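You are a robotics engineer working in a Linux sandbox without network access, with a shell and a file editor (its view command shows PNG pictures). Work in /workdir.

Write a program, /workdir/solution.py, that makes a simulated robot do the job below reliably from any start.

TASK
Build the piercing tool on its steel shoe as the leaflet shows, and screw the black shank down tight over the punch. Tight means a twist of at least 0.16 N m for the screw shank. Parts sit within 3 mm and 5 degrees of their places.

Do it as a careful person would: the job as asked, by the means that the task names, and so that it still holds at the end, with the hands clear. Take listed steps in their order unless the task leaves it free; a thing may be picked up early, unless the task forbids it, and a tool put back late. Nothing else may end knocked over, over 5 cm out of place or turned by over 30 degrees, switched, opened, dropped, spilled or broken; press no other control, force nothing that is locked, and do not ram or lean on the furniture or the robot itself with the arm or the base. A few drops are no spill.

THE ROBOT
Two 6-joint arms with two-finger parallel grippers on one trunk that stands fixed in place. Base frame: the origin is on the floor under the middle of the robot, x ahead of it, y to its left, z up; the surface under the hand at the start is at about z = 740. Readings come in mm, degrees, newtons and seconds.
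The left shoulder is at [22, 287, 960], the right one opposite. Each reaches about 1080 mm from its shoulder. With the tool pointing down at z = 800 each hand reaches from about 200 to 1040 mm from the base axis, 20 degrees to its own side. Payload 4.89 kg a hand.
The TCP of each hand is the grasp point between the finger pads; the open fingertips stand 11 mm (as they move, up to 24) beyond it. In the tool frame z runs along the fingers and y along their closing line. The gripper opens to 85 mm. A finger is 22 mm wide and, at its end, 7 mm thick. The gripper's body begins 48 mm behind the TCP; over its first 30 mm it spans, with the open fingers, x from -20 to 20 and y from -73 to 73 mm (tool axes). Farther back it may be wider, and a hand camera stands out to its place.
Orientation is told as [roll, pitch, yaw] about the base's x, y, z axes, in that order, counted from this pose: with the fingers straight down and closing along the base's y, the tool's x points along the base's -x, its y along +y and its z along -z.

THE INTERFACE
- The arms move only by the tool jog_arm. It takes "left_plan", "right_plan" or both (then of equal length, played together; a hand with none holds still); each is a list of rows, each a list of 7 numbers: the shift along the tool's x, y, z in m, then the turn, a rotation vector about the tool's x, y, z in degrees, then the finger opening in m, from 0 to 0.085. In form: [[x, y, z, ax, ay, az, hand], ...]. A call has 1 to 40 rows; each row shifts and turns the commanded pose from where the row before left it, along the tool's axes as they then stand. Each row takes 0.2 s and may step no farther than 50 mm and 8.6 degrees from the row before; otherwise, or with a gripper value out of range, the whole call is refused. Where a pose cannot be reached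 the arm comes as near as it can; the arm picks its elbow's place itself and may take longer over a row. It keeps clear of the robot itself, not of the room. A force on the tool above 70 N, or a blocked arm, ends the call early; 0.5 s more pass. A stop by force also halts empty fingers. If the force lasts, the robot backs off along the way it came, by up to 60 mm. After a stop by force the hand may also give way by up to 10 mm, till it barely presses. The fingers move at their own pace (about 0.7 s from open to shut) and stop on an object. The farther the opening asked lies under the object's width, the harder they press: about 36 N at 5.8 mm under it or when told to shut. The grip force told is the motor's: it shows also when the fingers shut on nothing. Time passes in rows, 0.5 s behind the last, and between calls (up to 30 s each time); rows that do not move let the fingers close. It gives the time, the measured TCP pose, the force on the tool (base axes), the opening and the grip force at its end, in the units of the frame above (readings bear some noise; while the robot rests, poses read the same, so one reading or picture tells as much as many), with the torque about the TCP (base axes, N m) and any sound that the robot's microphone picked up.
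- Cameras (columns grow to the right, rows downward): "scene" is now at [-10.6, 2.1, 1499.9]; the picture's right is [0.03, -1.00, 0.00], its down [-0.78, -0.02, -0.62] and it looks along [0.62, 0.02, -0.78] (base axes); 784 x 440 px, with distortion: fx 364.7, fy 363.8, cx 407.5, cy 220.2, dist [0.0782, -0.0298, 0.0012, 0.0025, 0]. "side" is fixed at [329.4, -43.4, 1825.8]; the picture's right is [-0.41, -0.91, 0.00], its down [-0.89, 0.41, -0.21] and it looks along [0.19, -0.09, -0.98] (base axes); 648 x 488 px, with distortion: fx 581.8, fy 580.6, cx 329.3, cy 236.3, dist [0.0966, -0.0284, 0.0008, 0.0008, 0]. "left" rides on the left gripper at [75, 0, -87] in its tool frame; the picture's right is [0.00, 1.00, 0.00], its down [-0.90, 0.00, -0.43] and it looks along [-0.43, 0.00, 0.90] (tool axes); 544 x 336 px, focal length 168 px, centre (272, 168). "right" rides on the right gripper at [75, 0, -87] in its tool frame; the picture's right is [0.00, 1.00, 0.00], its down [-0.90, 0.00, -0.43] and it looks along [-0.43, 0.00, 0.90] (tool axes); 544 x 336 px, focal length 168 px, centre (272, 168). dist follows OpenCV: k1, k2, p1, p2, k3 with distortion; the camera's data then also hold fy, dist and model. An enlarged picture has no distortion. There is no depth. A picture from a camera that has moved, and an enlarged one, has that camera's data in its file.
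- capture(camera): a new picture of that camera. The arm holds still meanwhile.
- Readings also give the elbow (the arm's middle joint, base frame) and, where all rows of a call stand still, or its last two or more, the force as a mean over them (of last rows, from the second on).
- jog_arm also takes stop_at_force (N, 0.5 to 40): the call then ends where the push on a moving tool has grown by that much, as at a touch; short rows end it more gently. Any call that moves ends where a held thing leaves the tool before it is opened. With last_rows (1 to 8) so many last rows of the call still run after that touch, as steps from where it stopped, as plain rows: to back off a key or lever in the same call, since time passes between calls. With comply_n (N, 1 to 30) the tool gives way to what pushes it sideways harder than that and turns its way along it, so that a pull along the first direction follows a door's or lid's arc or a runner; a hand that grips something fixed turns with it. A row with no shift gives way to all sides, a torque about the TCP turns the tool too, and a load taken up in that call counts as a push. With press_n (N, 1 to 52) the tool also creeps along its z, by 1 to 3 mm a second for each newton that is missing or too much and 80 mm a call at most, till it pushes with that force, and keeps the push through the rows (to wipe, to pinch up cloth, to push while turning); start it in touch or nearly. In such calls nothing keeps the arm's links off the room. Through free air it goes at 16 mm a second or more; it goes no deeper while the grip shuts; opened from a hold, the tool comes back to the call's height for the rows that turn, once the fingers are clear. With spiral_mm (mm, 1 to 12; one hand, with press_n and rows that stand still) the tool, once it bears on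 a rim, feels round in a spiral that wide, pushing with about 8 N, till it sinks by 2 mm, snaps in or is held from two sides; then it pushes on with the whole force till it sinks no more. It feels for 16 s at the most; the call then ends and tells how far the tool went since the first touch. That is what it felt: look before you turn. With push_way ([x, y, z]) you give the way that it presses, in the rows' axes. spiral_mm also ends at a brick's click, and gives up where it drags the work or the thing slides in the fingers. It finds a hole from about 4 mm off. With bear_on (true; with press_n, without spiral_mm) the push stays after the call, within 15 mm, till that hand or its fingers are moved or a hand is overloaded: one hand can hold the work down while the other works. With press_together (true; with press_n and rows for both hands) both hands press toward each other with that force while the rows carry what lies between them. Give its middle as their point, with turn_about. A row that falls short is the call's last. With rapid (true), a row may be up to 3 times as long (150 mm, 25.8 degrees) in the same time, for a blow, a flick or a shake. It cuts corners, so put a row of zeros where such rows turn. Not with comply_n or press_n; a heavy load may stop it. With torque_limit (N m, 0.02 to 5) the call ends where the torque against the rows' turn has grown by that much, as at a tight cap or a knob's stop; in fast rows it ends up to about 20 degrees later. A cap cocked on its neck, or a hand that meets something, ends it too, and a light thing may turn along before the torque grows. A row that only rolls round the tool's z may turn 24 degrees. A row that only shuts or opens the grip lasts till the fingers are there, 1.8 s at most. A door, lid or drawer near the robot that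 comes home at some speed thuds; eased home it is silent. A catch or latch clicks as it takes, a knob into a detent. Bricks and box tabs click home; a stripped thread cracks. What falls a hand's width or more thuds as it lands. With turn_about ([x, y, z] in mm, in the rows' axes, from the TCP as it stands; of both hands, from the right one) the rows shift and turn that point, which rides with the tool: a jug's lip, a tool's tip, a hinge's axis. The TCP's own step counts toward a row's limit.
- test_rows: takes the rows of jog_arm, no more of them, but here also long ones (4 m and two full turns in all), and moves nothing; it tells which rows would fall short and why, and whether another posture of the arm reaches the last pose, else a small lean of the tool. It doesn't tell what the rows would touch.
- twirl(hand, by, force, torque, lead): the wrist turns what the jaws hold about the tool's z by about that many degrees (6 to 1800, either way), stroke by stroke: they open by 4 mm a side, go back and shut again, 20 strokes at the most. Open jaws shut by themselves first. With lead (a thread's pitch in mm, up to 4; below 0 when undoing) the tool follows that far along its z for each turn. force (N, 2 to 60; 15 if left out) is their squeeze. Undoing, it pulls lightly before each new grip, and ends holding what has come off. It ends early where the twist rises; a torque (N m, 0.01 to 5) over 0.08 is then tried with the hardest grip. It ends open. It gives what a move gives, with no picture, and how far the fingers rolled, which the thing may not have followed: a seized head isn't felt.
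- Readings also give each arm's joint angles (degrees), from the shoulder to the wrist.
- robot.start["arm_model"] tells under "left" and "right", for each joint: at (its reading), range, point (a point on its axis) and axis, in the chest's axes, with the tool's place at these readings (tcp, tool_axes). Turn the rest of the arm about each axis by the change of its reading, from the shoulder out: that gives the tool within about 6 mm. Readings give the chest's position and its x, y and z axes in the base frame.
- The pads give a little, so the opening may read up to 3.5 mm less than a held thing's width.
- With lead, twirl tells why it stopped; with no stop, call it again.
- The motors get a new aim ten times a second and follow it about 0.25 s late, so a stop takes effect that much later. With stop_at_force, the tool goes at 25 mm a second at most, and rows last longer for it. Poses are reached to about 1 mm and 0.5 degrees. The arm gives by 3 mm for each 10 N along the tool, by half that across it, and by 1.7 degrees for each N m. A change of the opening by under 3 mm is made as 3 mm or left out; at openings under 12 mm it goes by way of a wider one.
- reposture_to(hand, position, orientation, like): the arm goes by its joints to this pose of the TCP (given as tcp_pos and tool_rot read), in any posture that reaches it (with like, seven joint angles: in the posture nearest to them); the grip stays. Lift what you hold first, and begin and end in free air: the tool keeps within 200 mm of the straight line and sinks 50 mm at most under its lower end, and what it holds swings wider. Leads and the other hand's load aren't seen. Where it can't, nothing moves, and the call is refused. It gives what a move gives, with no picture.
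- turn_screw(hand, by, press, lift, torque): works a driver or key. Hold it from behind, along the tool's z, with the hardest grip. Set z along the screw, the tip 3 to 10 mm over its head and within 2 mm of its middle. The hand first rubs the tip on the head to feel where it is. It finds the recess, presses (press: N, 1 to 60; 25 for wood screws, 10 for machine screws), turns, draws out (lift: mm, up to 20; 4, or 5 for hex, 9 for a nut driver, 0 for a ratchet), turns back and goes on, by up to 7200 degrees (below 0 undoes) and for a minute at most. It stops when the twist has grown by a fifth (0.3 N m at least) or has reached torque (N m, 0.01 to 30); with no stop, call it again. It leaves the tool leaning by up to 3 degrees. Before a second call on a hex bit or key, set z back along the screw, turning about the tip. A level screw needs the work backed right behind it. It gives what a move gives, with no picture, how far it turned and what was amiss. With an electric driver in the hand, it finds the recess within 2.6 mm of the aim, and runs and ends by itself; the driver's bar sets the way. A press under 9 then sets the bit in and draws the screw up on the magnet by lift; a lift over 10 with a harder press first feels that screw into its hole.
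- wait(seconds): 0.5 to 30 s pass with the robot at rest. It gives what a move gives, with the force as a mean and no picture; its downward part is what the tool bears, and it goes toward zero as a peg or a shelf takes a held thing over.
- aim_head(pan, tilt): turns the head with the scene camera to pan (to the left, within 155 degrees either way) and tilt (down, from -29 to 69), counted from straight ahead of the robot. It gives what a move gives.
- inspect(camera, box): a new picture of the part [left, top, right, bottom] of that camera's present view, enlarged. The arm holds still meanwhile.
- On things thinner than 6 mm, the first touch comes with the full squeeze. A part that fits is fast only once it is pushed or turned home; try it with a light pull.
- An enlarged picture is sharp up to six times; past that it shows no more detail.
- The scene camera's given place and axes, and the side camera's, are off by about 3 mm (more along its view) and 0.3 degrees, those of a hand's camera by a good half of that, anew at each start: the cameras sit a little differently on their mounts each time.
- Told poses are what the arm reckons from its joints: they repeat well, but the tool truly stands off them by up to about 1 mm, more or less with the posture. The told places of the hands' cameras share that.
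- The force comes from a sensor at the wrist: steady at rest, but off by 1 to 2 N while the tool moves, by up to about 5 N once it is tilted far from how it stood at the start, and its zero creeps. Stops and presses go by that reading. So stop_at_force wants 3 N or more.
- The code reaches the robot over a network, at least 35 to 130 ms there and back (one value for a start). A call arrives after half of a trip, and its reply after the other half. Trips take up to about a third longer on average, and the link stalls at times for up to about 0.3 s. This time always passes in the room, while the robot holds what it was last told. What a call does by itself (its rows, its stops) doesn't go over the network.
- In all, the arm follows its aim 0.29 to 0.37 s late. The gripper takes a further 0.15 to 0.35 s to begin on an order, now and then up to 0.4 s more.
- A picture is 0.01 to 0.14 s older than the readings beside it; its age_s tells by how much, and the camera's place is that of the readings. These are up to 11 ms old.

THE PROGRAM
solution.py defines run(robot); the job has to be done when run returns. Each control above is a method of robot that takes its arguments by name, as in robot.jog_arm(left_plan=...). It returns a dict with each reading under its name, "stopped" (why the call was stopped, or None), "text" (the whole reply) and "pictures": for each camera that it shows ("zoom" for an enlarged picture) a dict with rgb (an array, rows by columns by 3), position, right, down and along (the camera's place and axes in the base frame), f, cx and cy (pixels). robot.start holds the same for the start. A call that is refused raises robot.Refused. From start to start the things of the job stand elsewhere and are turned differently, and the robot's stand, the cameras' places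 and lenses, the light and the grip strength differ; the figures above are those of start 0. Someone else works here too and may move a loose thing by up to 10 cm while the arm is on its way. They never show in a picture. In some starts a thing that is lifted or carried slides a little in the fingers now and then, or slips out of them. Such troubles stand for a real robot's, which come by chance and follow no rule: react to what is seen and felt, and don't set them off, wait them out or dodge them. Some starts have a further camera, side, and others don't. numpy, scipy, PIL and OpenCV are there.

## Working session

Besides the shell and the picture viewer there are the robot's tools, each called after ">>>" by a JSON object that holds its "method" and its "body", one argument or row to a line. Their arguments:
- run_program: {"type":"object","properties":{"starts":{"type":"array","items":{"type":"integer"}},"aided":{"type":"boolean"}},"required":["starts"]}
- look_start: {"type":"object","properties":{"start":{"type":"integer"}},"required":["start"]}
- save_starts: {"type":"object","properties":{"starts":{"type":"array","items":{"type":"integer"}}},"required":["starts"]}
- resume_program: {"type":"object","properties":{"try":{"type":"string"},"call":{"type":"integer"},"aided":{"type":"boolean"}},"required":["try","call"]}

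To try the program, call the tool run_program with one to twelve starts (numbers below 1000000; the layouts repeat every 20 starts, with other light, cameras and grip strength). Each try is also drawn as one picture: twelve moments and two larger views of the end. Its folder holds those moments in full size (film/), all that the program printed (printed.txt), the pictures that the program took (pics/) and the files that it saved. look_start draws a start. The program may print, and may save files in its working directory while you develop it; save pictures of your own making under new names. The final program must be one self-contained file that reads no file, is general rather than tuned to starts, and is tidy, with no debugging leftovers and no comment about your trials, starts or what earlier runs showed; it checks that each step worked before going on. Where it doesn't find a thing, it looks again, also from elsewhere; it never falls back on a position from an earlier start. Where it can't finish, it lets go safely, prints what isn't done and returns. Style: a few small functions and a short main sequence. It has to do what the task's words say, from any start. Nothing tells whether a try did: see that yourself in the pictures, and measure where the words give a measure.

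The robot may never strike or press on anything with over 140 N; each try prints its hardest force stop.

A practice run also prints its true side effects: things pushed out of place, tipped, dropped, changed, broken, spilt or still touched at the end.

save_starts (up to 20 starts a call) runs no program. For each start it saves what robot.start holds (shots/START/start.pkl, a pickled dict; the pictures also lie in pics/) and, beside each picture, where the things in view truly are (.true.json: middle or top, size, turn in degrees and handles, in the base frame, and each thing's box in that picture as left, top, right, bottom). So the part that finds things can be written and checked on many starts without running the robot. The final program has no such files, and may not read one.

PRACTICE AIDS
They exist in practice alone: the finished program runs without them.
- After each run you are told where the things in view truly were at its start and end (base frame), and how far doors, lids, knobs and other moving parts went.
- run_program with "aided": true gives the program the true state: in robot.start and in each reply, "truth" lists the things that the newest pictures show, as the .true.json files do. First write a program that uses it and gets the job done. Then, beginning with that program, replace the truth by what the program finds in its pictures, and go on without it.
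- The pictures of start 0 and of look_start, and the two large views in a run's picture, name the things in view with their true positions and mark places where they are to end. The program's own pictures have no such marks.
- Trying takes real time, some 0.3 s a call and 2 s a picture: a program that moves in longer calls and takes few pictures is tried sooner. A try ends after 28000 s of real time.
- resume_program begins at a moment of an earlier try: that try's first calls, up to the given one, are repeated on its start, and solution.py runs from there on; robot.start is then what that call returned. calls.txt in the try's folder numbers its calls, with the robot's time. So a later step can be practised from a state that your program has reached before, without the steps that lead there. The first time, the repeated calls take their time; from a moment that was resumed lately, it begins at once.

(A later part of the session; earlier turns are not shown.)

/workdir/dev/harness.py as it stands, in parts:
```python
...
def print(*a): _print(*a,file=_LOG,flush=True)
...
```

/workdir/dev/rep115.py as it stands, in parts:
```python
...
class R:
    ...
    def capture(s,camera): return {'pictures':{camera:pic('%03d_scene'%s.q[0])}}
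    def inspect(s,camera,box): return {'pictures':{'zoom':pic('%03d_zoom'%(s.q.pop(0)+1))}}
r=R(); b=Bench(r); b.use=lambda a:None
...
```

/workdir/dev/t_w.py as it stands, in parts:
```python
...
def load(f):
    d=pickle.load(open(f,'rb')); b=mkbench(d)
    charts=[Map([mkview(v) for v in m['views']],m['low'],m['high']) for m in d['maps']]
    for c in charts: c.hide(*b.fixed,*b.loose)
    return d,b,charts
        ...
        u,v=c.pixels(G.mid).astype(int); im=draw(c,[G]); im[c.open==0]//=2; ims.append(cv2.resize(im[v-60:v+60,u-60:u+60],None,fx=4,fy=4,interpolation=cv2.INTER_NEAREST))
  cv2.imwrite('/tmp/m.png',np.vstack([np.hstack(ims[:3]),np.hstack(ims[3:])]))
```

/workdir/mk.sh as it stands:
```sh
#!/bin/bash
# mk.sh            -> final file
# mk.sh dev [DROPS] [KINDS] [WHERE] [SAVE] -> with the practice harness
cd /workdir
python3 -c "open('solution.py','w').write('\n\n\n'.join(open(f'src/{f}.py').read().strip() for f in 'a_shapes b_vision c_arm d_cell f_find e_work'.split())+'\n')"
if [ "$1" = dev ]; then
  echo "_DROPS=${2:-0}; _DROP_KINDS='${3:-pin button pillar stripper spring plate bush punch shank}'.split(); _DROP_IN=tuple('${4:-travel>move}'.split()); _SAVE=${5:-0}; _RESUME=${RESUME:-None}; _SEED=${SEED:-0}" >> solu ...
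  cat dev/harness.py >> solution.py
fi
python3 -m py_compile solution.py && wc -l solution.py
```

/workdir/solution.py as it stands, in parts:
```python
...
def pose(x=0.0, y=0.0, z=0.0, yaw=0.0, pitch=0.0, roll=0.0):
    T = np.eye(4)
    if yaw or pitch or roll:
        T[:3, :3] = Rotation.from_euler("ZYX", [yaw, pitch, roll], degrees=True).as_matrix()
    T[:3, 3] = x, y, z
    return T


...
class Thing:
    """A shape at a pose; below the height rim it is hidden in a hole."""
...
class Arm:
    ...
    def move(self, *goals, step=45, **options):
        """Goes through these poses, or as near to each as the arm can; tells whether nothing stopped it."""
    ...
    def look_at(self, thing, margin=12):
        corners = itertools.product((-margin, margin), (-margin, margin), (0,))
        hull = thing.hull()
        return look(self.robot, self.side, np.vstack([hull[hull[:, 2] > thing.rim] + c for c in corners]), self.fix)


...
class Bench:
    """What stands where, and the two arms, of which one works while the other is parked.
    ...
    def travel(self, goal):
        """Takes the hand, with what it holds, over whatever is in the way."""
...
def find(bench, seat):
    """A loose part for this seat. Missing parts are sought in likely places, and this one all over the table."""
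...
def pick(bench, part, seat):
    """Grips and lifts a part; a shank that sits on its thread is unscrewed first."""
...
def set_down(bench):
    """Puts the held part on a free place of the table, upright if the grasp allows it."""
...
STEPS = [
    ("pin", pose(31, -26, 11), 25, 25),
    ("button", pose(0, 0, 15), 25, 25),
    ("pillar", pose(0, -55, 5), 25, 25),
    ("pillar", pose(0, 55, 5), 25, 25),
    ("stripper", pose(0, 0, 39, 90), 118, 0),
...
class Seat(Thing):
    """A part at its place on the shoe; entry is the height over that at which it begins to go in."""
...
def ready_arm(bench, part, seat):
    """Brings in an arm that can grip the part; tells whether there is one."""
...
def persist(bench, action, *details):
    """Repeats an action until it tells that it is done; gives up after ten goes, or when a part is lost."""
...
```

>>> {"method": "run_program", "body": {
  "starts": [120,121,122,123,124,125,126,127,128,135]
}}

```text
start 120: the program ran to its end; ended at 666 s after 369 calls; force stops 0; side effects: none; picture: runs/028_start120/film.png
truly, at the start (base frame, mm): die button middle [465.0, -86.0, 752.0], turned -80.0 degrees; stop pin middle [741.0, 13.0, 775.0], turned -83.0 degrees; stripper plate middle [507.0, 335.0, 746.0], turned -97.0 degrees; guide pillar middle [726.0, 138.0, 802.0], turned -83.0 degrees; die spring middle [602.0, 197.0, 756.0], turned -112.0 degrees; guide bush middle [400.0, -35.0, 751.0], turned 1.0 degrees; guide pillar middle [731.0, 96.0, 802.0], turned -83.0 degrees; die spring middle [518.0, 84.0, 756.0], turned 59.0 degrees; guide bush middle [658.0, -228.0, 751.0], turned 11.0 degrees; punch plate middle [513.0, -390.0, 751.0], turned -51.0 degrees; piercing punch middle [736.0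, 54.0, 783.0], turned -83.0 degrees; screw shank middle [711.0, -82.0, 757.0], turned -90.0 degrees; barrel nut middle [625.0, -535.0, 768.0], turned -90.0 degrees; pillar block middle [733.0, 75.0, 755.0], turned -83.0 degrees; stripper spring middle [535.0, -545.0, 752.0], turned -90.0 degrees; stripper nose middle [625.0, -615.0, 750.0], turned -90.0 degrees
truly, at the end (base frame, mm): die button middle [585.0, -75.0, 767.0], turned -84.0 degrees; stop pin middle [616.0, -101.0, 766.0], turned -15.0 degrees; stripper plate middle [585.0, -75.0, 785.0], turned 91.0 degrees; guide pillar middle [585.0, -20.0, 801.0], turned -91.0 degrees; die spring middle [585.0, -20.0, 807.0], turned -112.0 degrees; guide bush middle [585.0, -20.0, 835.0], turned -6.0 degrees; guide pillar middle [585.0, -130.0, 802.0], turned -45.0 degrees; die spring middle [585.0, -130.0, 807.0], turned 60.0 degrees; guide bush middle [585.0, -130.0, 836.0], turned 9.0 degrees; punch plate middle [585.0, -75.0, 834.0], turned 89.0 degrees; piercing punch middle [585.0, -75.0, 820.0], turned -91.0 degrees; screw shank middle [585.0, -75.0, 861.0], turned -43.0 degrees; scrap tray middle [530.0, -945.0, 754.0], turned -90.0 degrees; new punch middle [635.0, -921.0, 790.0], turned -90.0 degrees; leaflet middle [714.0, 830.0, 873.0], turned -90.0 degrees; core pin middle [515.0, 639.0, 779.0], turned -90.0 degrees
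the plate is not where it was seen

start 121: the program ran to its end; ended at 801 s after 430 calls; force stops 0; side effects: none; picture: runs/028_start121/film.png
truly, at the start (base frame, mm): die button middle [622.0, 172.0, 752.0], turned -162.0 degrees; stop pin middle [714.0, 18.0, 775.0], turned -84.0 degrees; stripper plate middle [358.0, 90.0, 746.0], turned -162.0 degrees; guide pillar middle [700.0, 144.0, 802.0], turned -84.0 degrees; die spring middle [530.0, 193.0, 756.0], turned 67.0 degrees; guide bush middle [691.0, -250.0, 751.0], turned 119.0 degrees; guide pillar middle [705.0, 102.0, 802.0], turned -84.0 degrees; die spring middle [560.0, 118.0, 756.0], turned 161.0 degrees; guide bush middle [383.0, -270.0, 751.0], turned -59.0 degrees; punch plate middle [426.0, -112.0, 751.0], turned 125.0 degrees; piercing punch middle [710.0, 60.0, 783.0], turned -84.0 degrees; screw shank middle [690.0, -144.0, 757.0], turned 155.0 degrees; leaflet middle [896.0, -198.0, 873.0], turned -91.0 degrees; die shoe middle [585.0, -125.0, 753.0], turned -90.0 degrees; barrel nut middle [625.0, -585.0, 768.0], turned -90.0 degrees; core pin middle [515.0, 589.0, 779.0], turned -90.0 degrees
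truly, at the end (base frame, mm): die button middle [585.0, -125.0, 767.0], turned -159.0 degrees; stop pin middle [616.0, -151.0, 766.0], turned -15.0 degrees; stripper plate middle [585.0, -125.0, 785.0], turned -89.0 degrees; guide pillar middle [585.0, -70.0, 801.0], turned -91.0 degrees; die spring middle [585.0, -69.0, 807.0], turned 69.0 degrees; guide bush middle [585.0, -180.0, 835.0], turned 122.0 degrees; guide pillar middle [585.0, -180.0, 802.0], turned -45.0 degrees; die spring middle [585.0, -180.0, 807.0], turned 159.0 degrees; guide bush middle [585.0, -70.0, 835.0], turned -59.0 degrees; punch plate middle [585.0, -125.0, 834.0], turned -91.0 degrees; piercing punch middle [585.0, -125.0, 820.0], turned -92.0 degrees; screw shank middle [585.0, -125.0, 861.0], turned -59.0 degrees; leaflet middle [713.0, 780.0, 873.0], turned -90.0 degrees; new punch middle [635.0, -971.0, 790.0], turned -90.0 degrees; scrap tray middle [530.0, -995.0, 754.0], turned -90.0 degrees; clamp ring middle [415.0, 655.0, 748.0], turned -70.0 degrees
the plate is not where it was seen

start 122: the program ran to its end; ended at 737 s after 371 calls; force stops 0; side effects: none; picture: runs/028_start122/film.png
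truly, at the start (base frame, mm): die button middle [706.0, -178.0, 752.0], turned 15.0 degrees; stop pin middle [644.0, 183.0, 775.0], turned -102.0 degrees; stripper plate middle [453.0, 131.0, 746.0], turned 55.0 degrees; guide pillar middle [671.0, 306.0, 802.0], turned -102.0 degrees; die spring middle [498.0, 300.0, 756.0], turned 23.0 degrees; guide bush middle [455.0, -147.0, 751.0], turned -154.0 degrees; guide pillar middle [662.0, 265.0, 802.0], turned -102.0 degrees; die spring middle [556.0, 102.0, 756.0], turned 141.0 degrees; guide bush middle [575.0, -166.0, 751.0], turned 21.0 degrees; punch plate middle [680.0, -341.0, 751.0], turned -174.0 degrees; piercing punch middle [653.0, 224.0, 783.0], turned -102.0 degrees; screw shank middle [556.0, -239.0, 757.0], turned -173.0 degrees; barrel nut middle [625.0, -485.0, 768.0], turned -90.0 degrees; pillar block middle [658.0, 244.0, 755.0], turned -102.0 degrees; stripper spring middle [535.0, -495.0, 752.0], turned -90.0 degrees; die shoe middle [585.0, -25.0, 753.0], turned -90.0 degrees
truly, at the end (base frame, mm): die button middle [585.0, -25.0, 767.0], turned 15.0 degrees; stop pin middle [616.0, -51.0, 766.0], turned -151.0 degrees; stripper plate middle [585.0, -25.0, 785.0], turned 91.0 degrees; guide pillar middle [585.0, 30.0, 802.0], turned -106.0 degrees; die spring middle [585.0, 30.0, 807.0], turned 23.0 degrees; guide bush middle [584.0, 30.0, 835.0], turned -153.0 degrees; guide pillar middle [586.0, -80.0, 802.0], turned -152.0 degrees; die spring middle [585.0, -80.0, 807.0], turned -155.0 degrees; guide bush middle [586.0, -80.0, 835.0], turned -22.0 degrees; punch plate middle [585.0, -25.0, 834.0], turned -89.0 degrees; piercing punch middle [585.0, -25.0, 820.0], turned -105.0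 degrees; screw shank middle [585.0, -25.0, 861.0], turned -46.0 degrees; flanged casing middle [415.0, 880.0, 757.0], turned -90.0 degrees; core pin middle [515.0, 689.0, 779.0], turned -90.0 degrees; scrap tray middle [530.0, -895.0, 754.0], turned -90.0 degrees; clamp ring middle [415.0, 755.0, 748.0], turned -70.0 degrees

start 123: the program ran to its end; ended at 620 s after 339 calls; force stops 0; side effects: none; picture: runs/028_start123/film.png
truly, at the start (base frame, mm): die button middle [616.0, 431.0, 752.0], turned -77.0 degrees; stop pin middle [683.0, 141.0, 775.0], turned -97.0 degrees; stripper plate middle [539.0, 257.0, 746.0], turned 111.0 degrees; guide pillar middle [698.0, 266.0, 802.0], turned -97.0 degrees; die spring middle [436.0, 143.0, 756.0], turned -166.0 degrees; guide bush middle [411.0, 16.0, 751.0], turned -101.0 degrees; guide pillar middle [693.0, 224.0, 802.0], turned -97.0 degrees; die spring middle [401.0, 276.0, 756.0], turned 113.0 degrees; guide bush middle [769.0, -216.0, 751.0], turned -75.0 degrees; punch plate middle [623.0, -188.0, 751.0], turned -144.0 degrees; piercing punch middle [688.0, 183.0, 783.0], turned -97.0 degrees; screw shank middle [494.0, 132.0, 757.0], turned 159.0 degrees; die shoe middle [585.0, 75.0, 753.0], turned -90.0 degrees; pillar block middle [690.0, 204.0, 755.0], turned -97.0 degrees; leaflet middle [900.0, 16.0, 873.0], turned -90.0 degrees; barrel nut middle [625.0, -385.0, 768.0], turned -90.0 degrees
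truly, at the end (base frame, mm): die button middle [585.0, 75.0, 767.0], turned -81.0 degrees; stop pin middle [616.0, 49.0, 766.0], turned -165.0 degrees; stripper plate middle [585.0, 75.0, 785.0], turned -89.0 degrees; guide pillar middle [584.0, 130.0, 802.0], turned -90.0 degrees; die spring middle [585.0, 20.0, 807.0], turned -163.0 degrees; guide bush middle [585.0, 20.0, 835.0], turned -90.0 degrees; guide pillar middle [585.0, 20.0, 801.0], turned -123.0 degrees; die spring middle [584.0, 130.0, 807.0], turned 111.0 degrees; guide bush middle [584.0, 130.0, 836.0], turned -69.0 degrees; punch plate middle [585.0, 75.0, 834.0], turned -90.0 degrees; piercing punch middle [584.0, 75.0, 820.0], turned -87.0 degrees; screw shank middle [585.0, 75.0, 861.0], turned 136.0 degrees; pin block middle [515.0, 810.0, 753.0], turned -90.0 degrees; scrap tray middle [530.0, -795.0, 754.0], turned -90.0 degrees; flanged casing middle [415.0, 980.0, 757.0], turned -90.0 degrees; chipped punch middle [635.0, -819.0, 790.0], turned -90.0 degrees

start 124: the program ran to its end; ended at 833 s after 438 calls; force stops 0; side effects: none; picture: runs/028_start124/film.png
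truly, at the start (base frame, mm): die button middle [450.0, -50.0, 752.0], turned 83.0 degrees; stop pin middle [629.0, 107.0, 775.0], turned -67.0 degrees; stripper plate middle [736.0, -163.0, 746.0], turned 75.0 degrees; guide pillar middle [580.0, 224.0, 802.0], turned -67.0 degrees; die spring middle [370.0, -54.0, 756.0], turned -165.0 degrees; guide bush middle [422.0, -155.0, 751.0], turned 17.0 degrees; guide pillar middle [597.0, 185.0, 802.0], turned -67.0 degrees; die spring middle [395.0, 247.0, 756.0], turned -52.0 degrees; guide bush middle [433.0, -246.0, 751.0], turned -169.0 degrees; punch plate middle [607.0, -259.0, 751.0], turned -112.0 degrees; piercing punch middle [613.0, 146.0, 783.0], turned -67.0 degrees; screw shank middle [642.0, -405.0, 757.0], turned 107.0 degrees; die shoe middle [585.0, -75.0, 753.0], turned -90.0 degrees; pillar block middle [605.0, 166.0, 755.0], turned -67.0 degrees; leaflet middle [892.0, -93.0, 873.0], turned -89.0 degrees; barrel nut middle [625.0, -535.0, 768.0], turned -90.0 degrees
truly, at the end (base frame, mm): die button middle [585.0, -75.0, 767.0], turned 81.0 degrees; stop pin middle [616.0, -101.0, 766.0], turned -15.0 degrees; stripper plate middle [585.0, -75.0, 785.0], turned -89.0 degrees; guide pillar middle [585.0, -20.0, 802.0], turned -64.0 degrees; die spring middle [585.0, -130.0, 807.0], turned -170.0 degrees; guide bush middle [585.0, -131.0, 836.0], turned 12.0 degrees; guide pillar middle [585.0, -130.0, 802.0], turned -47.0 degrees; die spring middle [585.0, -20.0, 807.0], turned -52.0 degrees; guide bush middle [585.0, -20.0, 835.0], turned -170.0 degrees; punch plate middle [585.0, -76.0, 834.0], turned 89.0 degrees; piercing punch middle [585.0, -76.0, 820.0], turned -62.0 degrees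; screw shank middle [585.0, -76.0, 861.0], turned -137.0 degrees; scrap tray middle [530.0, -945.0, 754.0], turned -90.0 degrees; new punch middle [635.0, -921.0, 790.0], turned -90.0 degrees; leaflet middle [714.0, 830.0, 873.0], turned -90.0 degrees; core pin middle [515.0, 639.0, 779.0], turned -90.0 degrees
the stripper has slipped out of the fingers
the plate is not where it was seen

start 125: the program ran to its end; ended at 649 s after 359 calls; force stops 0; side effects: none; picture: runs/028_start125/film.png
truly, at the start (base frame, mm): die button middle [660.0, 107.0, 752.0], turned 40.0 degrees; stop pin middle [890.0, 65.0, 775.0], turned -79.0 degrees; stripper plate middle [491.0, -89.0, 746.0], turned -146.0 degrees; guide pillar middle [867.0, 189.0, 802.0], turned -79.0 degrees; die spring middle [609.0, -7.0, 756.0], turned -33.0 degrees; guide bush middle [858.0, -111.0, 751.0], turned -79.0 degrees; guide pillar middle [875.0, 148.0, 802.0], turned -79.0 degrees; die spring middle [724.0, 139.0, 756.0], turned -18.0 degrees; guide bush middle [745.0, -265.0, 751.0], turned 44.0 degrees; punch plate middle [584.0, -257.0, 751.0], turned 61.0 degrees; piercing punch middle [882.0, 107.0, 783.0], turned -79.0 degrees; screw shank middle [626.0, -143.0, 757.0], turned -27.0 degrees; die shoe middle [735.0, -125.0, 753.0], turned -90.0 degrees; pillar block middle [878.0, 127.0, 755.0], turned -79.0 degrees; core pin middle [665.0, 589.0, 779.0], turned -90.0 degrees; pin block middle [665.0, 610.0, 753.0], turned -90.0 degrees
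truly, at the end (base frame, mm): die button middle [735.0, -125.0, 767.0], turned 42.0 degrees; stop pin middle [766.0, -151.0, 766.0], turned -60.0 degrees; stripper plate middle [735.0, -125.0, 785.0], turned 91.0 degrees; guide pillar middle [735.0, -70.0, 801.0], turned -75.0 degrees; die spring middle [735.0, -180.0, 807.0], turned -29.0 degrees; guide bush middle [735.0, -70.0, 835.0], turned -97.0 degrees; guide pillar middle [735.0, -180.0, 802.0], turned -86.0 degrees; die spring middle [735.0, -70.0, 807.0], turned -59.0 degrees; guide bush middle [735.0, -180.0, 835.0], turned 90.0 degrees; punch plate middle [735.0, -125.0, 834.0], turned -90.0 degrees; piercing punch middle [735.0, -125.0, 820.0], turned -102.0 degrees; screw shank middle [735.0, -125.0, 861.0], turned -144.0 degrees; flanged casing middle [565.0, 780.0, 757.0], turned -90.0 degrees; clamp ring middle [565.0, 655.0, 748.0], turned -70.0 degrees; scrap tray middle [680.0, -995.0, 754.0], turned -90.0 degrees; core pin middle [665.0, 589.0, 779.0], turned -90.0 degrees

start 126: the program ran to its end; ended at 1219 s after 668 calls; force stops 0; side effects: none; picture: runs/028_start126/film.png
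truly, at the start (base frame, mm): die button middle [773.0, 193.0, 752.0], turned -128.0 degrees; stop pin middle [713.0, 267.0, 775.0], turned -108.0 degrees; stripper plate middle [448.0, 243.0, 746.0], turned 77.0 degrees; guide pillar middle [753.0, 386.0, 802.0], turned -108.0 degrees; die spring middle [780.0, 68.0, 756.0], turned 108.0 degrees; guide bush middle [509.0, -57.0, 751.0], turned 5.0 degrees; guide pillar middle [740.0, 346.0, 802.0], turned -108.0 degrees; die spring middle [596.0, 211.0, 756.0], turned -134.0 degrees; guide bush middle [776.0, -43.0, 751.0], turned 125.0 degrees; punch plate middle [642.0, -227.0, 751.0], turned -50.0 degrees; piercing punch middle [726.0, 307.0, 783.0], turned -108.0 degrees; screw shank middle [684.0, -97.0, 757.0], turned -154.0 degrees; pillar block middle [733.0, 326.0, 755.0], turned -108.0 degrees; die shoe middle [685.0, 75.0, 753.0], turned -90.0 degrees; stripper spring middle [635.0, -395.0, 752.0], turned -90.0 degrees; barrel nut middle [725.0, -385.0, 768.0], turned -90.0 degrees
truly, at the end (base frame, mm): die button middle [685.0, 75.0, 767.0], turned 65.0 degrees; stop pin middle [716.0, 49.0, 766.0], turned -164.0 degrees; stripper plate middle [685.0, 76.0, 785.0], turned -89.0 degrees; guide pillar middle [685.0, 130.0, 802.0], turned -105.0 degrees; die spring middle [685.0, 21.0, 807.0], turned 108.0 degrees; guide bush middle [684.0, 131.0, 835.0], turned 4.0 degrees; guide pillar middle [685.0, 21.0, 802.0], turned -136.0 degrees; die spring middle [684.0, 131.0, 807.0], turned 44.0 degrees; guide bush middle [685.0, 21.0, 835.0], turned 121.0 degrees; punch plate middle [685.0, 76.0, 834.0], turned 90.0 degrees; piercing punch middle [685.0, 76.0, 820.0], turned -163.0 degrees; screw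 shank middle [685.0, 76.0, 861.0], turned 50.0 degrees; core pin middle [615.0, 789.0, 779.0], turned -90.0 degrees; pin block middle [615.0, 810.0, 753.0], turned -90.0 degrees; scrap tray middle [630.0, -795.0, 754.0], turned -90.0 degrees; chipped punch middle [735.0, -819.0, 790.0], turned -90.0 degrees
the arm is stopped on its way (stopped in row 6 (left hand): the held thing left the tool; the commanded pose is now the measured one)
the arm is stopped on its way (stopped in row 4 (left hand): the held thing left the tool; the commanded pose is now the measured one)
the button has slipped out of the fingers
the arm is stopped on its way (stopped in row 26 (left hand): the held thing left the tool; the commanded pose is now the measured one)
the arm is stopped on its way (stopped in row 5 (left hand): the held thing left the tool; the commanded pose is now the measured one)

start 127: the program ran to its end; ended at 798 s after 436 calls; force stops 0; side effects: none; picture: runs/028_start127/film.png
truly, at the start (base frame, mm): die button middle [717.0, 301.0, 752.0], turned 138.0 degrees; stop pin middle [787.0, 104.0, 775.0], turned -94.0 degrees; stripper plate middle [678.0, 132.0, 746.0], turned 82.0 degrees; guide pillar middle [796.0, 230.0, 802.0], turned -94.0 degrees; die spring middle [595.0, 131.0, 756.0], turned -86.0 degrees; guide bush middle [539.0, -2.0, 751.0], turned -40.0 degrees; guide pillar middle [793.0, 188.0, 802.0], turned -94.0 degrees; die spring middle [768.0, -35.0, 756.0], turned -169.0 degrees; guide bush middle [533.0, -140.0, 751.0], turned -41.0 degrees; punch plate middle [670.0, -349.0, 751.0], turned -20.0 degrees; piercing punch middle [790.0, 146.0, 783.0], turned -94.0 degrees; screw shank middle [772.0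, -143.0, 757.0], turned -100.0 degrees; die shoe middle [635.0, -75.0, 753.0], turned -90.0 degrees; core pin middle [565.0, 639.0, 779.0], turned -90.0 degrees; pin block middle [565.0, 660.0, 753.0], turned -90.0 degrees; pillar block middle [792.0, 167.0, 755.0], turned -94.0 degrees
truly, at the end (base frame, mm): die button middle [635.0, -75.0, 767.0], turned 141.0 degrees; stop pin middle [666.0, -101.0, 766.0], turned -102.0 degrees; stripper plate middle [635.0, -75.0, 785.0], turned 91.0 degrees; guide pillar middle [635.0, -20.0, 802.0], turned -90.0 degrees; die spring middle [635.0, -20.0, 807.0], turned -85.0 degrees; guide bush middle [634.0, -20.0, 835.0], turned -36.0 degrees; guide pillar middle [636.0, -130.0, 802.0], turned -49.0 degrees; die spring middle [635.0, -130.0, 807.0], turned -165.0 degrees; guide bush middle [636.0, -130.0, 835.0], turned -39.0 degrees; punch plate middle [635.0, -75.0, 834.0], turned 91.0 degrees; piercing punch middle [635.0, -75.0, 820.0], turned -89.0 degrees; screw shank middle [635.0, -75.0, 861.0], turned -43.0 degrees; clamp ring middle [465.0, 705.0, 748.0], turned -70.0 degrees; scrap tray middle [580.0, -945.0, 754.0], turned -90.0 degrees; core pin middle [565.0, 639.0, 779.0], turned -90.0 degrees; new punch middle [685.0, -921.0, 790.0], turned -90.0 degrees
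the arm is stopped on its way (stopped in row 6 (left hand): the held thing left the tool; the commanded pose is now the measured one)
the spring has slipped out of the fingers

start 128: the program ran to its end; ended at 1018 s after 537 calls; force stops 0; side effects: none; picture: runs/028_start128/film.png
truly, at the start (base frame, mm): die button middle [801.0, -209.0, 752.0], turned -73.0 degrees; stop pin middle [798.0, 91.0, 775.0], turned -95.0 degrees; stripper plate middle [547.0, 21.0, 746.0], turned -179.0 degrees; guide pillar middle [809.0, 217.0, 802.0], turned -95.0 degrees; die spring middle [611.0, 293.0, 756.0], turned 15.0 degrees; guide bush middle [838.0, -35.0, 751.0], turned -53.0 degrees; guide pillar middle [805.0, 175.0, 802.0], turned -95.0 degrees; die spring middle [650.0, 141.0, 756.0], turned 90.0 degrees; guide bush middle [833.0, -273.0, 751.0], turned 140.0 degrees; punch plate middle [622.0, -257.0, 751.0], turned -166.0 degrees; piercing punch middle [802.0, 133.0, 783.0], turned -95.0 degrees; screw shank middle [521.0, -115.0, 757.0], turned -144.0 degrees; pillar block middle [804.0, 154.0, 755.0], turned -95.0 degrees; die shoe middle [685.0, -75.0, 753.0], turned -90.0 degrees; stripper spring middle [635.0, -545.0, 752.0], turned -90.0 degrees; barrel nut middle [725.0, -535.0, 768.0], turned -90.0 degrees
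truly, at the end (base frame, mm): die button middle [685.0, -75.0, 767.0], turned -70.0 degrees; stop pin middle [716.0, -101.0, 766.0], turned -165.0 degrees; stripper plate middle [685.0, -75.0, 785.0], turned 91.0 degrees; guide pillar middle [685.0, -20.0, 802.0], turned -90.0 degrees; die spring middle [685.0, -20.0, 807.0], turned 16.0 degrees; guide bush middle [686.0, -130.0, 835.0], turned -81.0 degrees; guide pillar middle [685.0, -130.0, 802.0], turned -135.0 degrees; die spring middle [685.0, -130.0, 807.0], turned 91.0 degrees; guide bush middle [684.0, -20.0, 836.0], turned -49.0 degrees; punch plate middle [685.0, -75.0, 834.0], turned 91.0 degrees; piercing punch middle [685.0, -75.0, 820.0], turned -89.0 degrees; screw shank middle [685.0, -75.0, 861.0], turned -129.0 degrees; flanged casing middle [515.0, 830.0, 757.0], turned -90.0 degrees; clamp ring middle [515.0, 705.0, 748.0], turned -70.0 degrees; scrap tray middle [630.0, -945.0, 754.0], turned -90.0 degrees; core pin middle [615.0, 639.0, 779.0], turned -90.0 degrees
the arm is stopped on its way (stopped in row 6 (right hand): the held thing left the tool; the commanded pose is now the measured one)
the arm is stopped on its way (stopped in row 12 (right hand): the held thing left the tool; the commanded pose is now the measured one)
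the arm is stopped on its way (stopped in row 14 (right hand): the held thing left the tool; the commanded pose is now the measured one)

start 135: the program ran to its end; ended at 1182 s after 643 calls; force stops 0; side effects: none; picture: runs/028_start135/film.png
truly, at the start (base frame, mm): die button middle [407.0, 258.0, 752.0], turned -42.0 degrees; stop pin middle [741.0, 157.0, 775.0], turned -87.0 degrees; stripper plate middle [571.0, 255.0, 746.0], turned 123.0 degrees; guide pillar middle [735.0, 283.0, 802.0], turned -87.0 degrees; die spring middle [660.0, 366.0, 756.0], turned -164.0 degrees; guide bush middle [497.0, -173.0, 751.0], turned -177.0 degrees; guide pillar middle [737.0, 241.0, 802.0], turned -87.0 degrees; die spring middle [482.0, 3.0, 756.0], turned 108.0 degrees; guide bush middle [609.0, -238.0, 751.0], turned -53.0 degrees; punch plate middle [679.0, -71.0, 751.0], turned -90.0 degrees; piercing punch middle [739.0, 199.0, 783.0], turned -87.0 degrees; screw shank middle [673.0, -289.0, 757.0], turned 71.0 degrees; die shoe middle [585.0, 25.0, 753.0], turned -90.0 degrees; core pin middle [515.0, 739.0, 779.0], turned -90.0 degrees; pin block middle [515.0, 760.0, 753.0], turned -90.0 degrees; leaflet middle [891.0, 53.0, 873.0], turned -92.0 degrees
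truly, at the end (base frame, mm): die button middle [585.0, 25.0, 767.0], turned -45.0 degrees; stop pin middle [616.0, -1.0, 766.0], turned -15.0 degrees; stripper plate middle [585.0, 25.0, 785.0], turned -89.0 degrees; guide pillar middle [585.0, 80.0, 802.0], turned -90.0 degrees; die spring middle [585.0, 80.0, 807.0], turned -164.0 degrees; guide bush middle [586.0, -30.0, 835.0], turned -177.0 degrees; guide pillar middle [585.0, -30.0, 802.0], turned -46.0 degrees; die spring middle [585.0, -30.0, 807.0], turned 104.0 degrees; guide bush middle [584.0, 80.0, 836.0], turned -154.0 degrees; punch plate middle [585.0, 25.0, 834.0], turned -90.0 degrees; piercing punch middle [585.0, 25.0, 820.0], turned -76.0 degrees; screw shank middle [585.0, 25.0, 861.0], turned -28.0 degrees; core pin middle [515.0, 739.0, 779.0], turned -90.0 degrees; scrap tray middle [530.0, -845.0, 754.0], turned -90.0 degrees; flanged casing middle [415.0, 930.0, 757.0], turned -90.0 degrees; pin block middle [515.0, 760.0, 753.0], turned -90.0 degrees
the pillar has slipped out of the fingers
the arm is stopped on its way (stopped in row 12 (left hand): the held thing left the tool; the commanded pose is now the measured one)
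the spring is not where it was seen
the arm is stopped on its way (stopped in row 9 (right hand): the held thing left the tool; the commanded pose is now the measured one)
the arm is stopped on its way (stopped in row 27 (right hand): the held thing left the tool; the commanded pose is now the measured one)
the arm is stopped on its way (stopped in row 10 (right hand): the held thing left the tool; the commanded pose is now the measured one)
```

View /workdir/runs/028_start126/film.png

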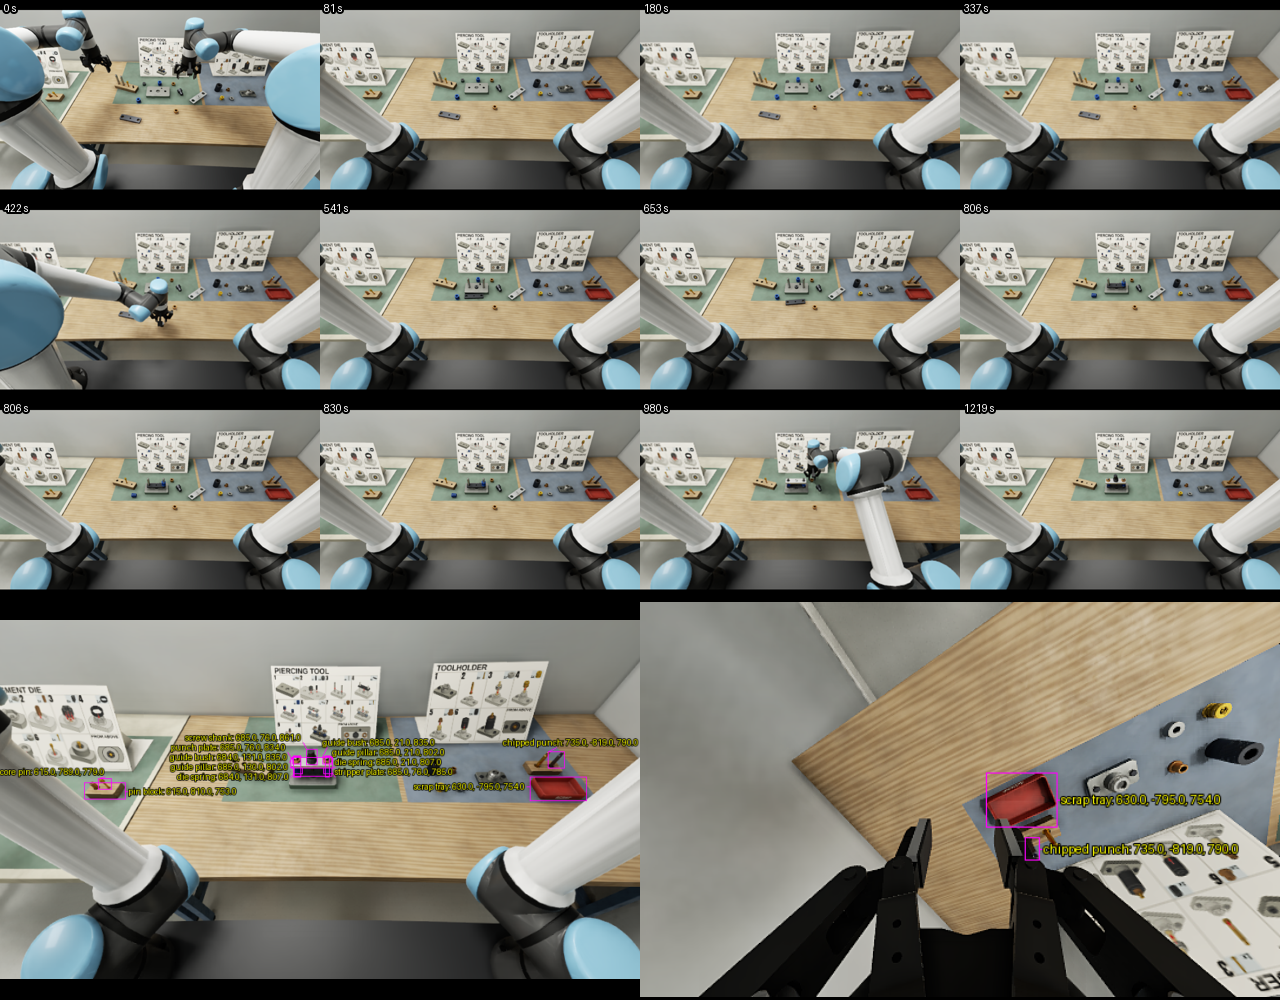

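```bash
cd /workdir; cat > dev/mz.py <<'E'
import cv2,numpy as np,sys
P=sys.argv[1]+'/pics/'; cols=int(sys.argv[2]); W=1500//cols; H=int(W*.75)
ims=[]
for f in sys.argv[3:]:
    i=cv2.imread(P+(f if '_' in f else '%03d_zoom'%int(f))+'.png'); s=min(W/i.shape[1],H/i.shape[0]); i=cv2.resize(i,None,fx=s,fy=s,interpolation=cv2.INTER_AREA)[:H,:W]
    i=cv2.copyMakeBorder(i,0,H-i.shape[0],0,W-i.shape[1],0); cv2.putText(i,f,(3,14),0,.5,(0,0,255),1); ims.append(i)
while len(ims)%cols: ims.append(ims[0]*0)
cv2.imwrite('/tmp/m.png',np.vstack([np.hstack(ims[k:k+cols]) for k in range(0,len(ims),cols)]))
E
python3 dev/mz.py runs/028_start126 5 82 137 140 149 182 185 194 224 228 236 245 258 266 272 325 375 381 414 427 435 443 464 471 521 533
```

```text
(no output)
```

View /tmp/m.png

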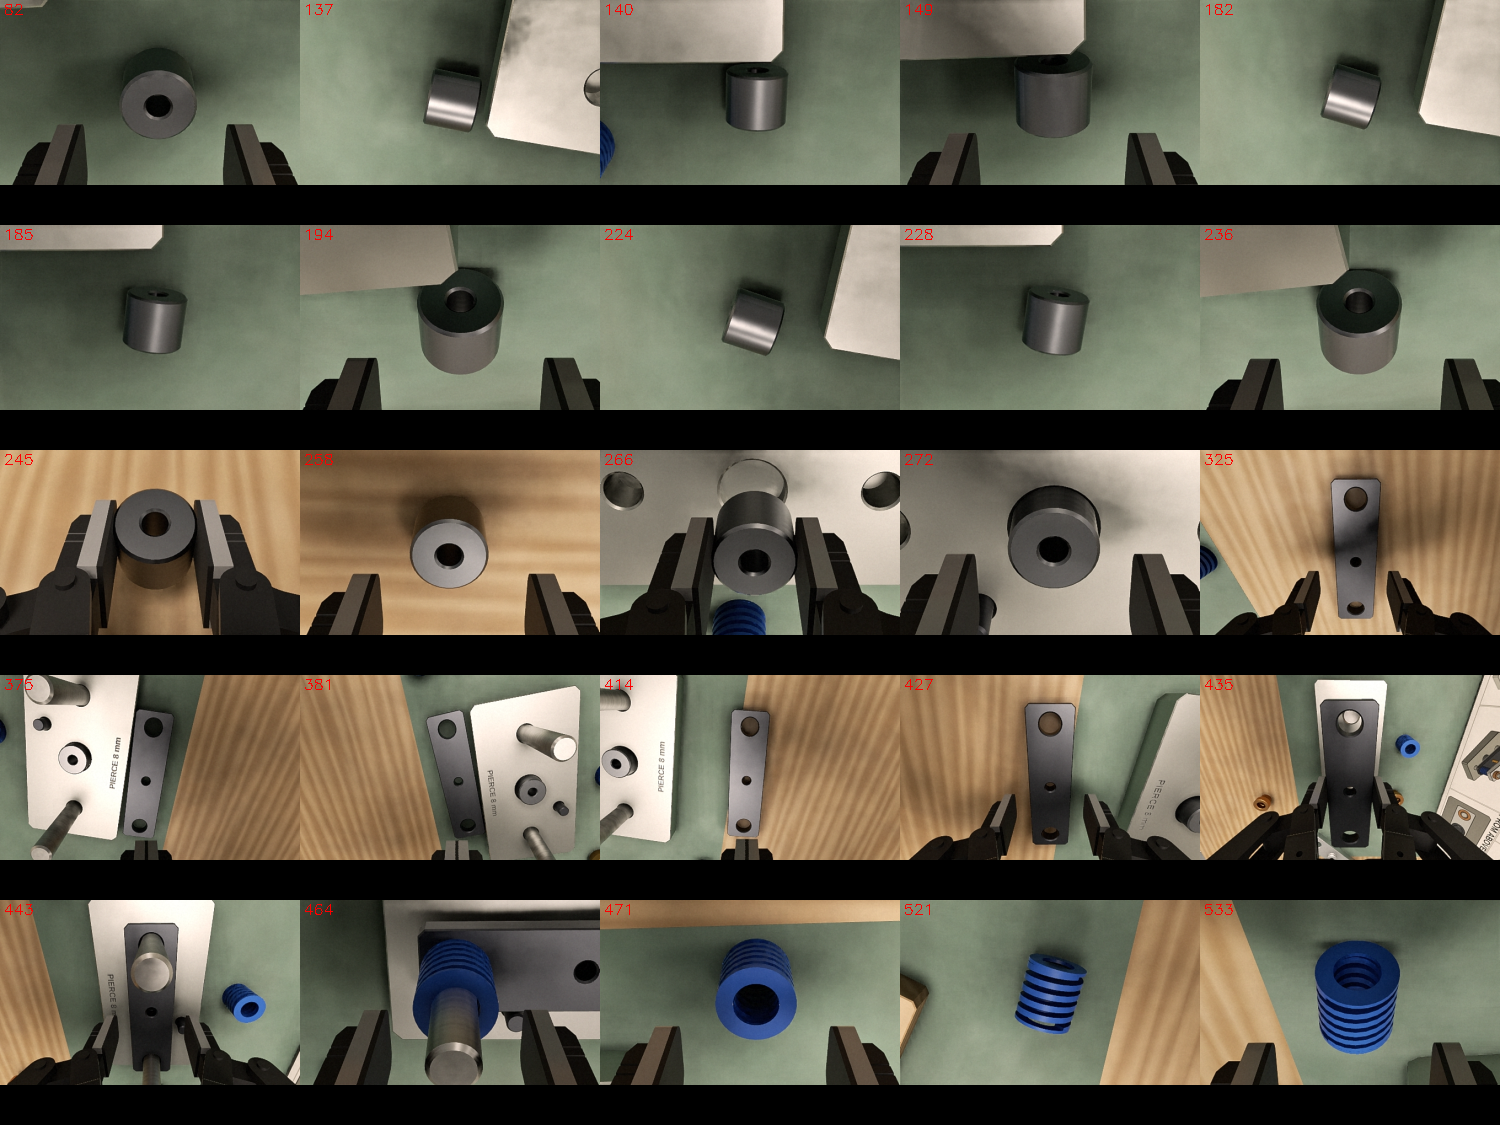

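```bash
cd /workdir; grep -H -E "(FIT|EXAM).* (button|pin|pillar|stripper|spring) .*tilt=1[6-8][0-9]" runs/*/log.txt | cut -c1-190 | head -30; python3 - <<'E'
import json,glob
d=json.load(open(sorted(glob.glob('/workdir/shots/0/pics/*scene.true.json'))[0]))
for t in (d if isinstance(d,list) else d.get('things',d)): print(t)
E
```

```text
runs/014_start26/log.txt:  FIT#551 bring pillar 0.45 [380.3  54.  768.6 -90.3  -6.    0.2] moved=[-0.   0.2  0.4] err=[ 0.9 -1.  -5.8] tilt=179
runs/014_start26/log.txt:  FIT#563 approach pillar 0.68 [379.9  65.6 740.  -90.   -0.    0. ] moved=[-0.1  5.6  0. ] err=[ 0.1  1.4 -0.5] tilt=180
runs/014_start26/log.txt:  FIT#568 approach pillar 0.70 [379.9  65.6 740.  -90.   -0.    0. ] moved=[-0.  0.  0.] err=[ 0.1  1.4 -0.5] tilt=180
runs/014_start26/log.txt:  FIT#576 bring pillar 0.38 [685.4 129.2 788.4 -90.    0.1   0.2] moved=[ 0.1  0.  -0.5] err=[-0.1 -0.1  1.1] tilt=180
runs/014_start26/log.txt:  FIT#583 is_seated pillar 0.57 [684.6 128.8 744.7 -90.3   0.    0. ] moved=[-0.3 -0.1 -0.3] err=[ 0.4  1.2 -0.2] tilt=180
runs/015_start26/log.txt:  FIT#254 bring pillar 0.61 [380.1   1.3 767.8] tilt 1 yaw 89.8 moved=[-0.  -0.2 -0.2] err=[ 0.8 -0.6  0.7] tilt=180
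runs/015_start26/log.txt:  FIT#265 approach pillar 0.65 [381.1  -2.5 740. ] tilt 0 yaw -0.0 moved=[ 1.1 -2.5  0. ] err=[-0.1  0.5 -0.5] tilt=180
runs/015_start26/log.txt:  FIT#273 bring pillar 0.46 [685.3  18.8 790.2] tilt 0 yaw -0.2 moved=[ 0.  -0.  -0.8] err=[-0.2  0.2  0.3] tilt=180
runs/015_start26/log.txt:  FIT#279 is_seated pillar 0.62 [684.9  18.5 745.2] tilt 0 yaw -0.3 moved=[ 0.5 -0.5  0.2] err=[ 0.1  1.5 -0.7] tilt=180
runs/020_start32/log.txt:  FIT#148 bring pin 0.75 [500.  300.6 768.8] tilt 0 yaw 89.6 moved=[-0.1  0.6  0.3] err=[-0.  -0.6 -0.8] tilt=179
runs/020_start32/log.txt:  FIT#159 approach pin 0.86 [500.  298.6 740. ] tilt 0 yaw -0.0 moved=[-0.  -1.4  0. ] err=[ 0.  -0.6  0. ] tilt=180
runs/020_start32/log.txt:  FIT#167 bring pin 0.60 [716.3  48.6 789.9] tilt 0 yaw 0.0 moved=[-0.  -0.1 -0.3] err=[0.7 0.4 0.1] tilt=180
runs/020_start32/log.txt:  FIT#174 is_seated pin 0.79 [715.7  48.6 751.1] tilt 0 yaw -0.1 moved=[ 0.1 -0.6  0.1] err=[ 0.3  0.4 -0.1] tilt=180
runs/020_start43/log.txt:  FIT#146 bring pin 0.69 [409.5 -29.4 768.6] tilt 1 yaw 90.1 moved=[0.7 0.3 0.3] err=[-0.5 -0.9 -0.6] tilt=180
runs/020_start43/log.txt:  FIT#157 approach pin 0.82 [410.1 -31.2 740. ] tilt 0 yaw -0.0 moved=[ 0.1 -1.2  0. ] err=[-0.1  0.2  0. ] tilt=180
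runs/020_start43/log.txt:  FIT#165 bring pin 0.59 [616.4  49.  790.6] tilt 0 yaw 0.1 moved=[-0.  -0.7  0. ] err=[-0.4  0.   0.4] tilt=179
runs/020_start43/log.txt:  FIT#171 is_seated pin 0.77 [616.7  49.2 751.1] tilt 0 yaw 0.0 moved=[0.2 0.2 0.1] err=[-0.7 -0.2 -0.1] tilt=180
runs/021_start2/log.txt:  FIT#288 bring pin 0.80 [ 380.4 -240.8  770.3] tilt 2 yaw -89.9 moved=[-0.6 -1.5  1.1] err=[ 0.6  1.2 -2.3] tilt=178
runs/021_start2/log.txt:  FIT#299 approach pin 0.86 [ 379.8 -238.6  740. ] tilt 0 yaw 0.0 moved=[-0.2  1.4  0. ] err=[ 0.2 -0.4  0. ] tilt=180
runs/021_start2/log.txt:  FIT#307 bring pin 0.65 [614.5 -49.8 789.6] tilt 0 yaw -0.1 moved=[ 0.  -0.1 -0.1] err=[ 0.6 -0.1  0.4] tilt=180
runs/021_start2/log.txt:  FIT#313 is_seated pin 0.80 [615.4 -50.7 751. ] tilt 0 yaw -0.1 moved=[-0.1  0.2 -0. ] err=[ 0.6 -0.3  0. ] tilt=180
runs/021_start2/log.txt:  FIT#368 bring pillar 0.69 [ 379.9 -241.6  769.8] tilt 2 yaw -90.1 moved=[-0.1 -3.   1.7] err=[ 0.2  3.1 -4.2] tilt=180
runs/021_start2/log.txt:  FIT#379 approach pillar 0.85 [ 379.6 -238.1  740. ] tilt 0 yaw 0.0 moved=[-0.4  1.9  0. ] err=[ 0.4  0.1 -0.5] tilt=180
runs/021_start2/log.txt:  FIT#387 bring pillar 0.83 [584. -79. 789.] tilt 0 yaw -0.1 moved=[ 0.1 -0.1 -0.1] err=[-0.1  0.2 -0.5] tilt=180
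runs/021_start2/log.txt:  FIT#394 is_seated pillar 0.76 [584.4 -79.7 745.1] tilt 0 yaw -0.1 moved=[0.1 0.2 0.1] err=[ 0.6 -0.3 -0.6] tilt=180
runs/021_start2/log.txt:  FIT#521 bring pillar 0.79 [381.9 268.6 768.3] tilt 1 yaw 90.3 moved=[ 0.8 -0.4 -0.2] err=[-1.7  0.3 -0.8] tilt=180
runs/021_start2/log.txt:  FIT#533 approach pillar 0.82 [380.2 271.  740. ] tilt 0 yaw -0.0 moved=[0.2 1.  0. ] err=[-1.2  1.  -0.5] tilt=180
runs/021_start2/log.txt:  FIT#541 bring pillar 0.74 [586.8  29.6 790.5] tilt 0 yaw 0.0 moved=[ 0.1 -0.1 -0.5] err=[-1.5  0.2 -0. ] tilt=180
runs/021_start2/log.txt:  FIT#548 is_seated pillar 0.75 [586.1  29.7 744.8] tilt 0 yaw -0.0 moved=[-0.1 -0.1 -0.2] err=[-1.1  0.3 -0.3] tilt=180
{'name': 'die button', 'centre': [465.0, -86.0, 752.0], 'size': [27.0, 27.0, 24.0], 'yaw': -80.0, 'tilt': 0, 'foot_top_z': [740.0, 764.0], 'box': [445, 254, 458, 269]}
{'name': 'stop pin', 'centre': [741.0, 13.0, 775.0], 'size': [10.0, 10.0, 30.0], 'yaw': -83.0, 'tilt': 0, 'foot_top_z': [760.0, 790.0], 'box': [411, 168, 415, 175]}
{'name': 'stripper plate', 'centre': [507.0, 335.0, 746.0], 'size': [140.0, 38.0, 12.0], 'yaw': -97.0, 'tilt': 0, 'foot_top_z': [740.0, 752.0], 'box': [251, 234, 311, 255]}
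{'name': 'guide pillar', 'centre': [726.0, 138.0, 802.0], 'size': [16.0, 16.0, 113.0], 'yaw': -83.0, 'tilt': 0, 'foot_top_z': [746.0, 859.0], 'box': [362, 151, 371, 179]}
{'name': 'die spring', 'centre': [602.0, 197.0, 756.0], 'size': [30.0, 30.0, 32.0], 'yaw': -112.0, 'tilt': 0, 'foot_top_z': [740.0, 772.0], 'box': [335, 205, 349, 222]}
{'name': 'guide bush', 'centre': [400.0, -35.0, 751.0], 'size': [30.0, 30.0, 23.0], 'yaw': 1.0, 'tilt': 0, 'foot_top_z': [740.0, 763.0], 'box': [424, 277, 437, 291]}
{'name': 'guide pillar', 'centre': [731.0, 96.0, 802.0], 'size': [16.0, 16.0, 113.0], 'yaw': -83.0, 'tilt': 0, 'foot_top_z': [746.0, 859.0], 'box': [379, 150, 386, 178]}
{'name': 'die spring', 'centre': [518.0, 84.0, 756.0], 'size': [30.0, 30.0, 32.0], 'yaw': 59.0, 'tilt': 0, 'foot_top_z': [740.0, 772.0], 'box': [376, 231, 389, 249]}
{'name': 'guide bush', 'centre': [658.0, -228.0, 751.0], 'size': [30.0, 30.0, 23.0], 'yaw': 11.0, 'tilt': 0, 'foot_top_z': [740.0, 763.0], 'box': [496, 194, 508, 207]}
{'name': 'punch plate', 'centre': [513.0, -390.0, 751.0], 'size': [148.0, 44.0, 22.0], 'yaw': -51.0, 'tilt': 0, 'foot_top_z': [740.0, 762.0], 'box': [549, 227, 605, 272]}
{'name': 'piercing punch', 'centre': [736.0, 54.0, 783.0], 'size': [14.0, 14.0, 74.0], 'yaw': -83.0, 'tilt': 0, 'foot_top_z': [746.0, 820.0], 'box': [395, 160, 400, 176]}
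{'name': 'screw shank', 'centre': [711.0, -82.0, 757.0], 'size': [36.0, 36.0, 48.0], 'yaw': -90.0, 'tilt': 102, 'foot_top_z': [734.0, 780.0], 'box': [437, 178, 456, 191]}
{'name': 'barrel nut', 'centre': [625.0, -535.0, 768.0], 'size': [42.0, 42.0, 57.0], 'yaw': -90.0, 'tilt': 0, 'foot_top_z': [740.0, 797.0], 'box': [614, 196, 642, 222]}
{'name': 'stripper spring', 'centre': [535.0, -545.0, 752.0], 'size': [26.0, 26.0, 24.0], 'yaw': -90.0, 'tilt': 0, 'foot_top_z': [740.0, 764.0], 'box': [634, 234, 651, 249]}
{'name': 'pillar block', 'centre': [733.0, 75.0, 755.0], 'size': [182.0, 56.0, 30.0], 'yaw': -83.0, 'tilt': 0, 'foot_top_z': [740.0, 770.0], 'box': [358, 166, 424, 192]}
{'name': 'leaflet', 'centre': [895.0, -90.0, 873.0], 'size': [420.0, 193.0, 265.0], 'yaw': -91.0, 'tilt': 0, 'foot_top_z': [740.0, 1005.0], 'box': [375, 51, 536, 170]}
```

```bash
cd /workdir; grep -H -E "(FIT|EXAM).* (button|stripper|spring) .*tilt=1[6-8][0-9]" runs/*/log.txt | cut -c1-190 | head -30; grep -l . runs/*/exam*.pkl >/dev/null; python3 - <<'E'
import pickle,glob
for f in sorted(glob.glob('/workdir/runs/*/exam*.pkl')):
    try: d=pickle.load(open(f,'rb'))
    except Exception as e: continue
    if 'likely' not in d: continue
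    k=d['likely'][0][0]
    nm={'button':'die button','stripper':'stripper plate','spring':'die spring'}.get(k)
    t=[x['tilt'] for x in d.get('truth',[])[-20:] if x['name']==nm]
    if t and max(t)>150: print(f,k,t)
E
```

```text
(no output)
```

```bash
cd /workdir; ./mk.sh; cat >> solution.py <<'E'


def run(robot):
    bench = Bench(robot)
    persist(bench, begin)
    for step in (STEPS[1], STEPS[4], STEPS[5]):
        seat = Seat(bench.fixed[0].T, *step)
        part = find(bench, seat)
        ready_arm(bench, part, seat)
        pick(bench, part, Seat(bench.arm.shoe, *step))
        arm = bench.arm
        other = [a for a in bench.arms if a is not arm][0]
        s = arm.sign
        bench.travel(pose(560, 100 * s, 1080))
        arm.move(pose(560, 100 * s, 1080, 0, 0, -75 * s), step=20)
        other.move(other.door, pose(560, -200 * s, 1080), pose(560, -60 * s, 1080, 0, 0, 85 * s))
        thing = Thing(part.kind, arm.T @ bench.grasp.held)
        v = other.look_at(thing)
        cv2.imwrite(f"under_{part.kind}.png", v.rgb[:, :, ::-1])
        v = arm.look_at(thing)
        cv2.imwrite(f"top_{part.kind}.png", v.rgb[:, :, ::-1])
        other.move(pose(560, -200 * s, 1080), other.door, other.home)
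        arm.move(pose(560, 100 * s, 1080), step=20)
        set_down(bench)
        bench.loose += [Thing(part.kind, pose(300, 0, 0))] * 0
E
```

```text
1276 solution.py
```

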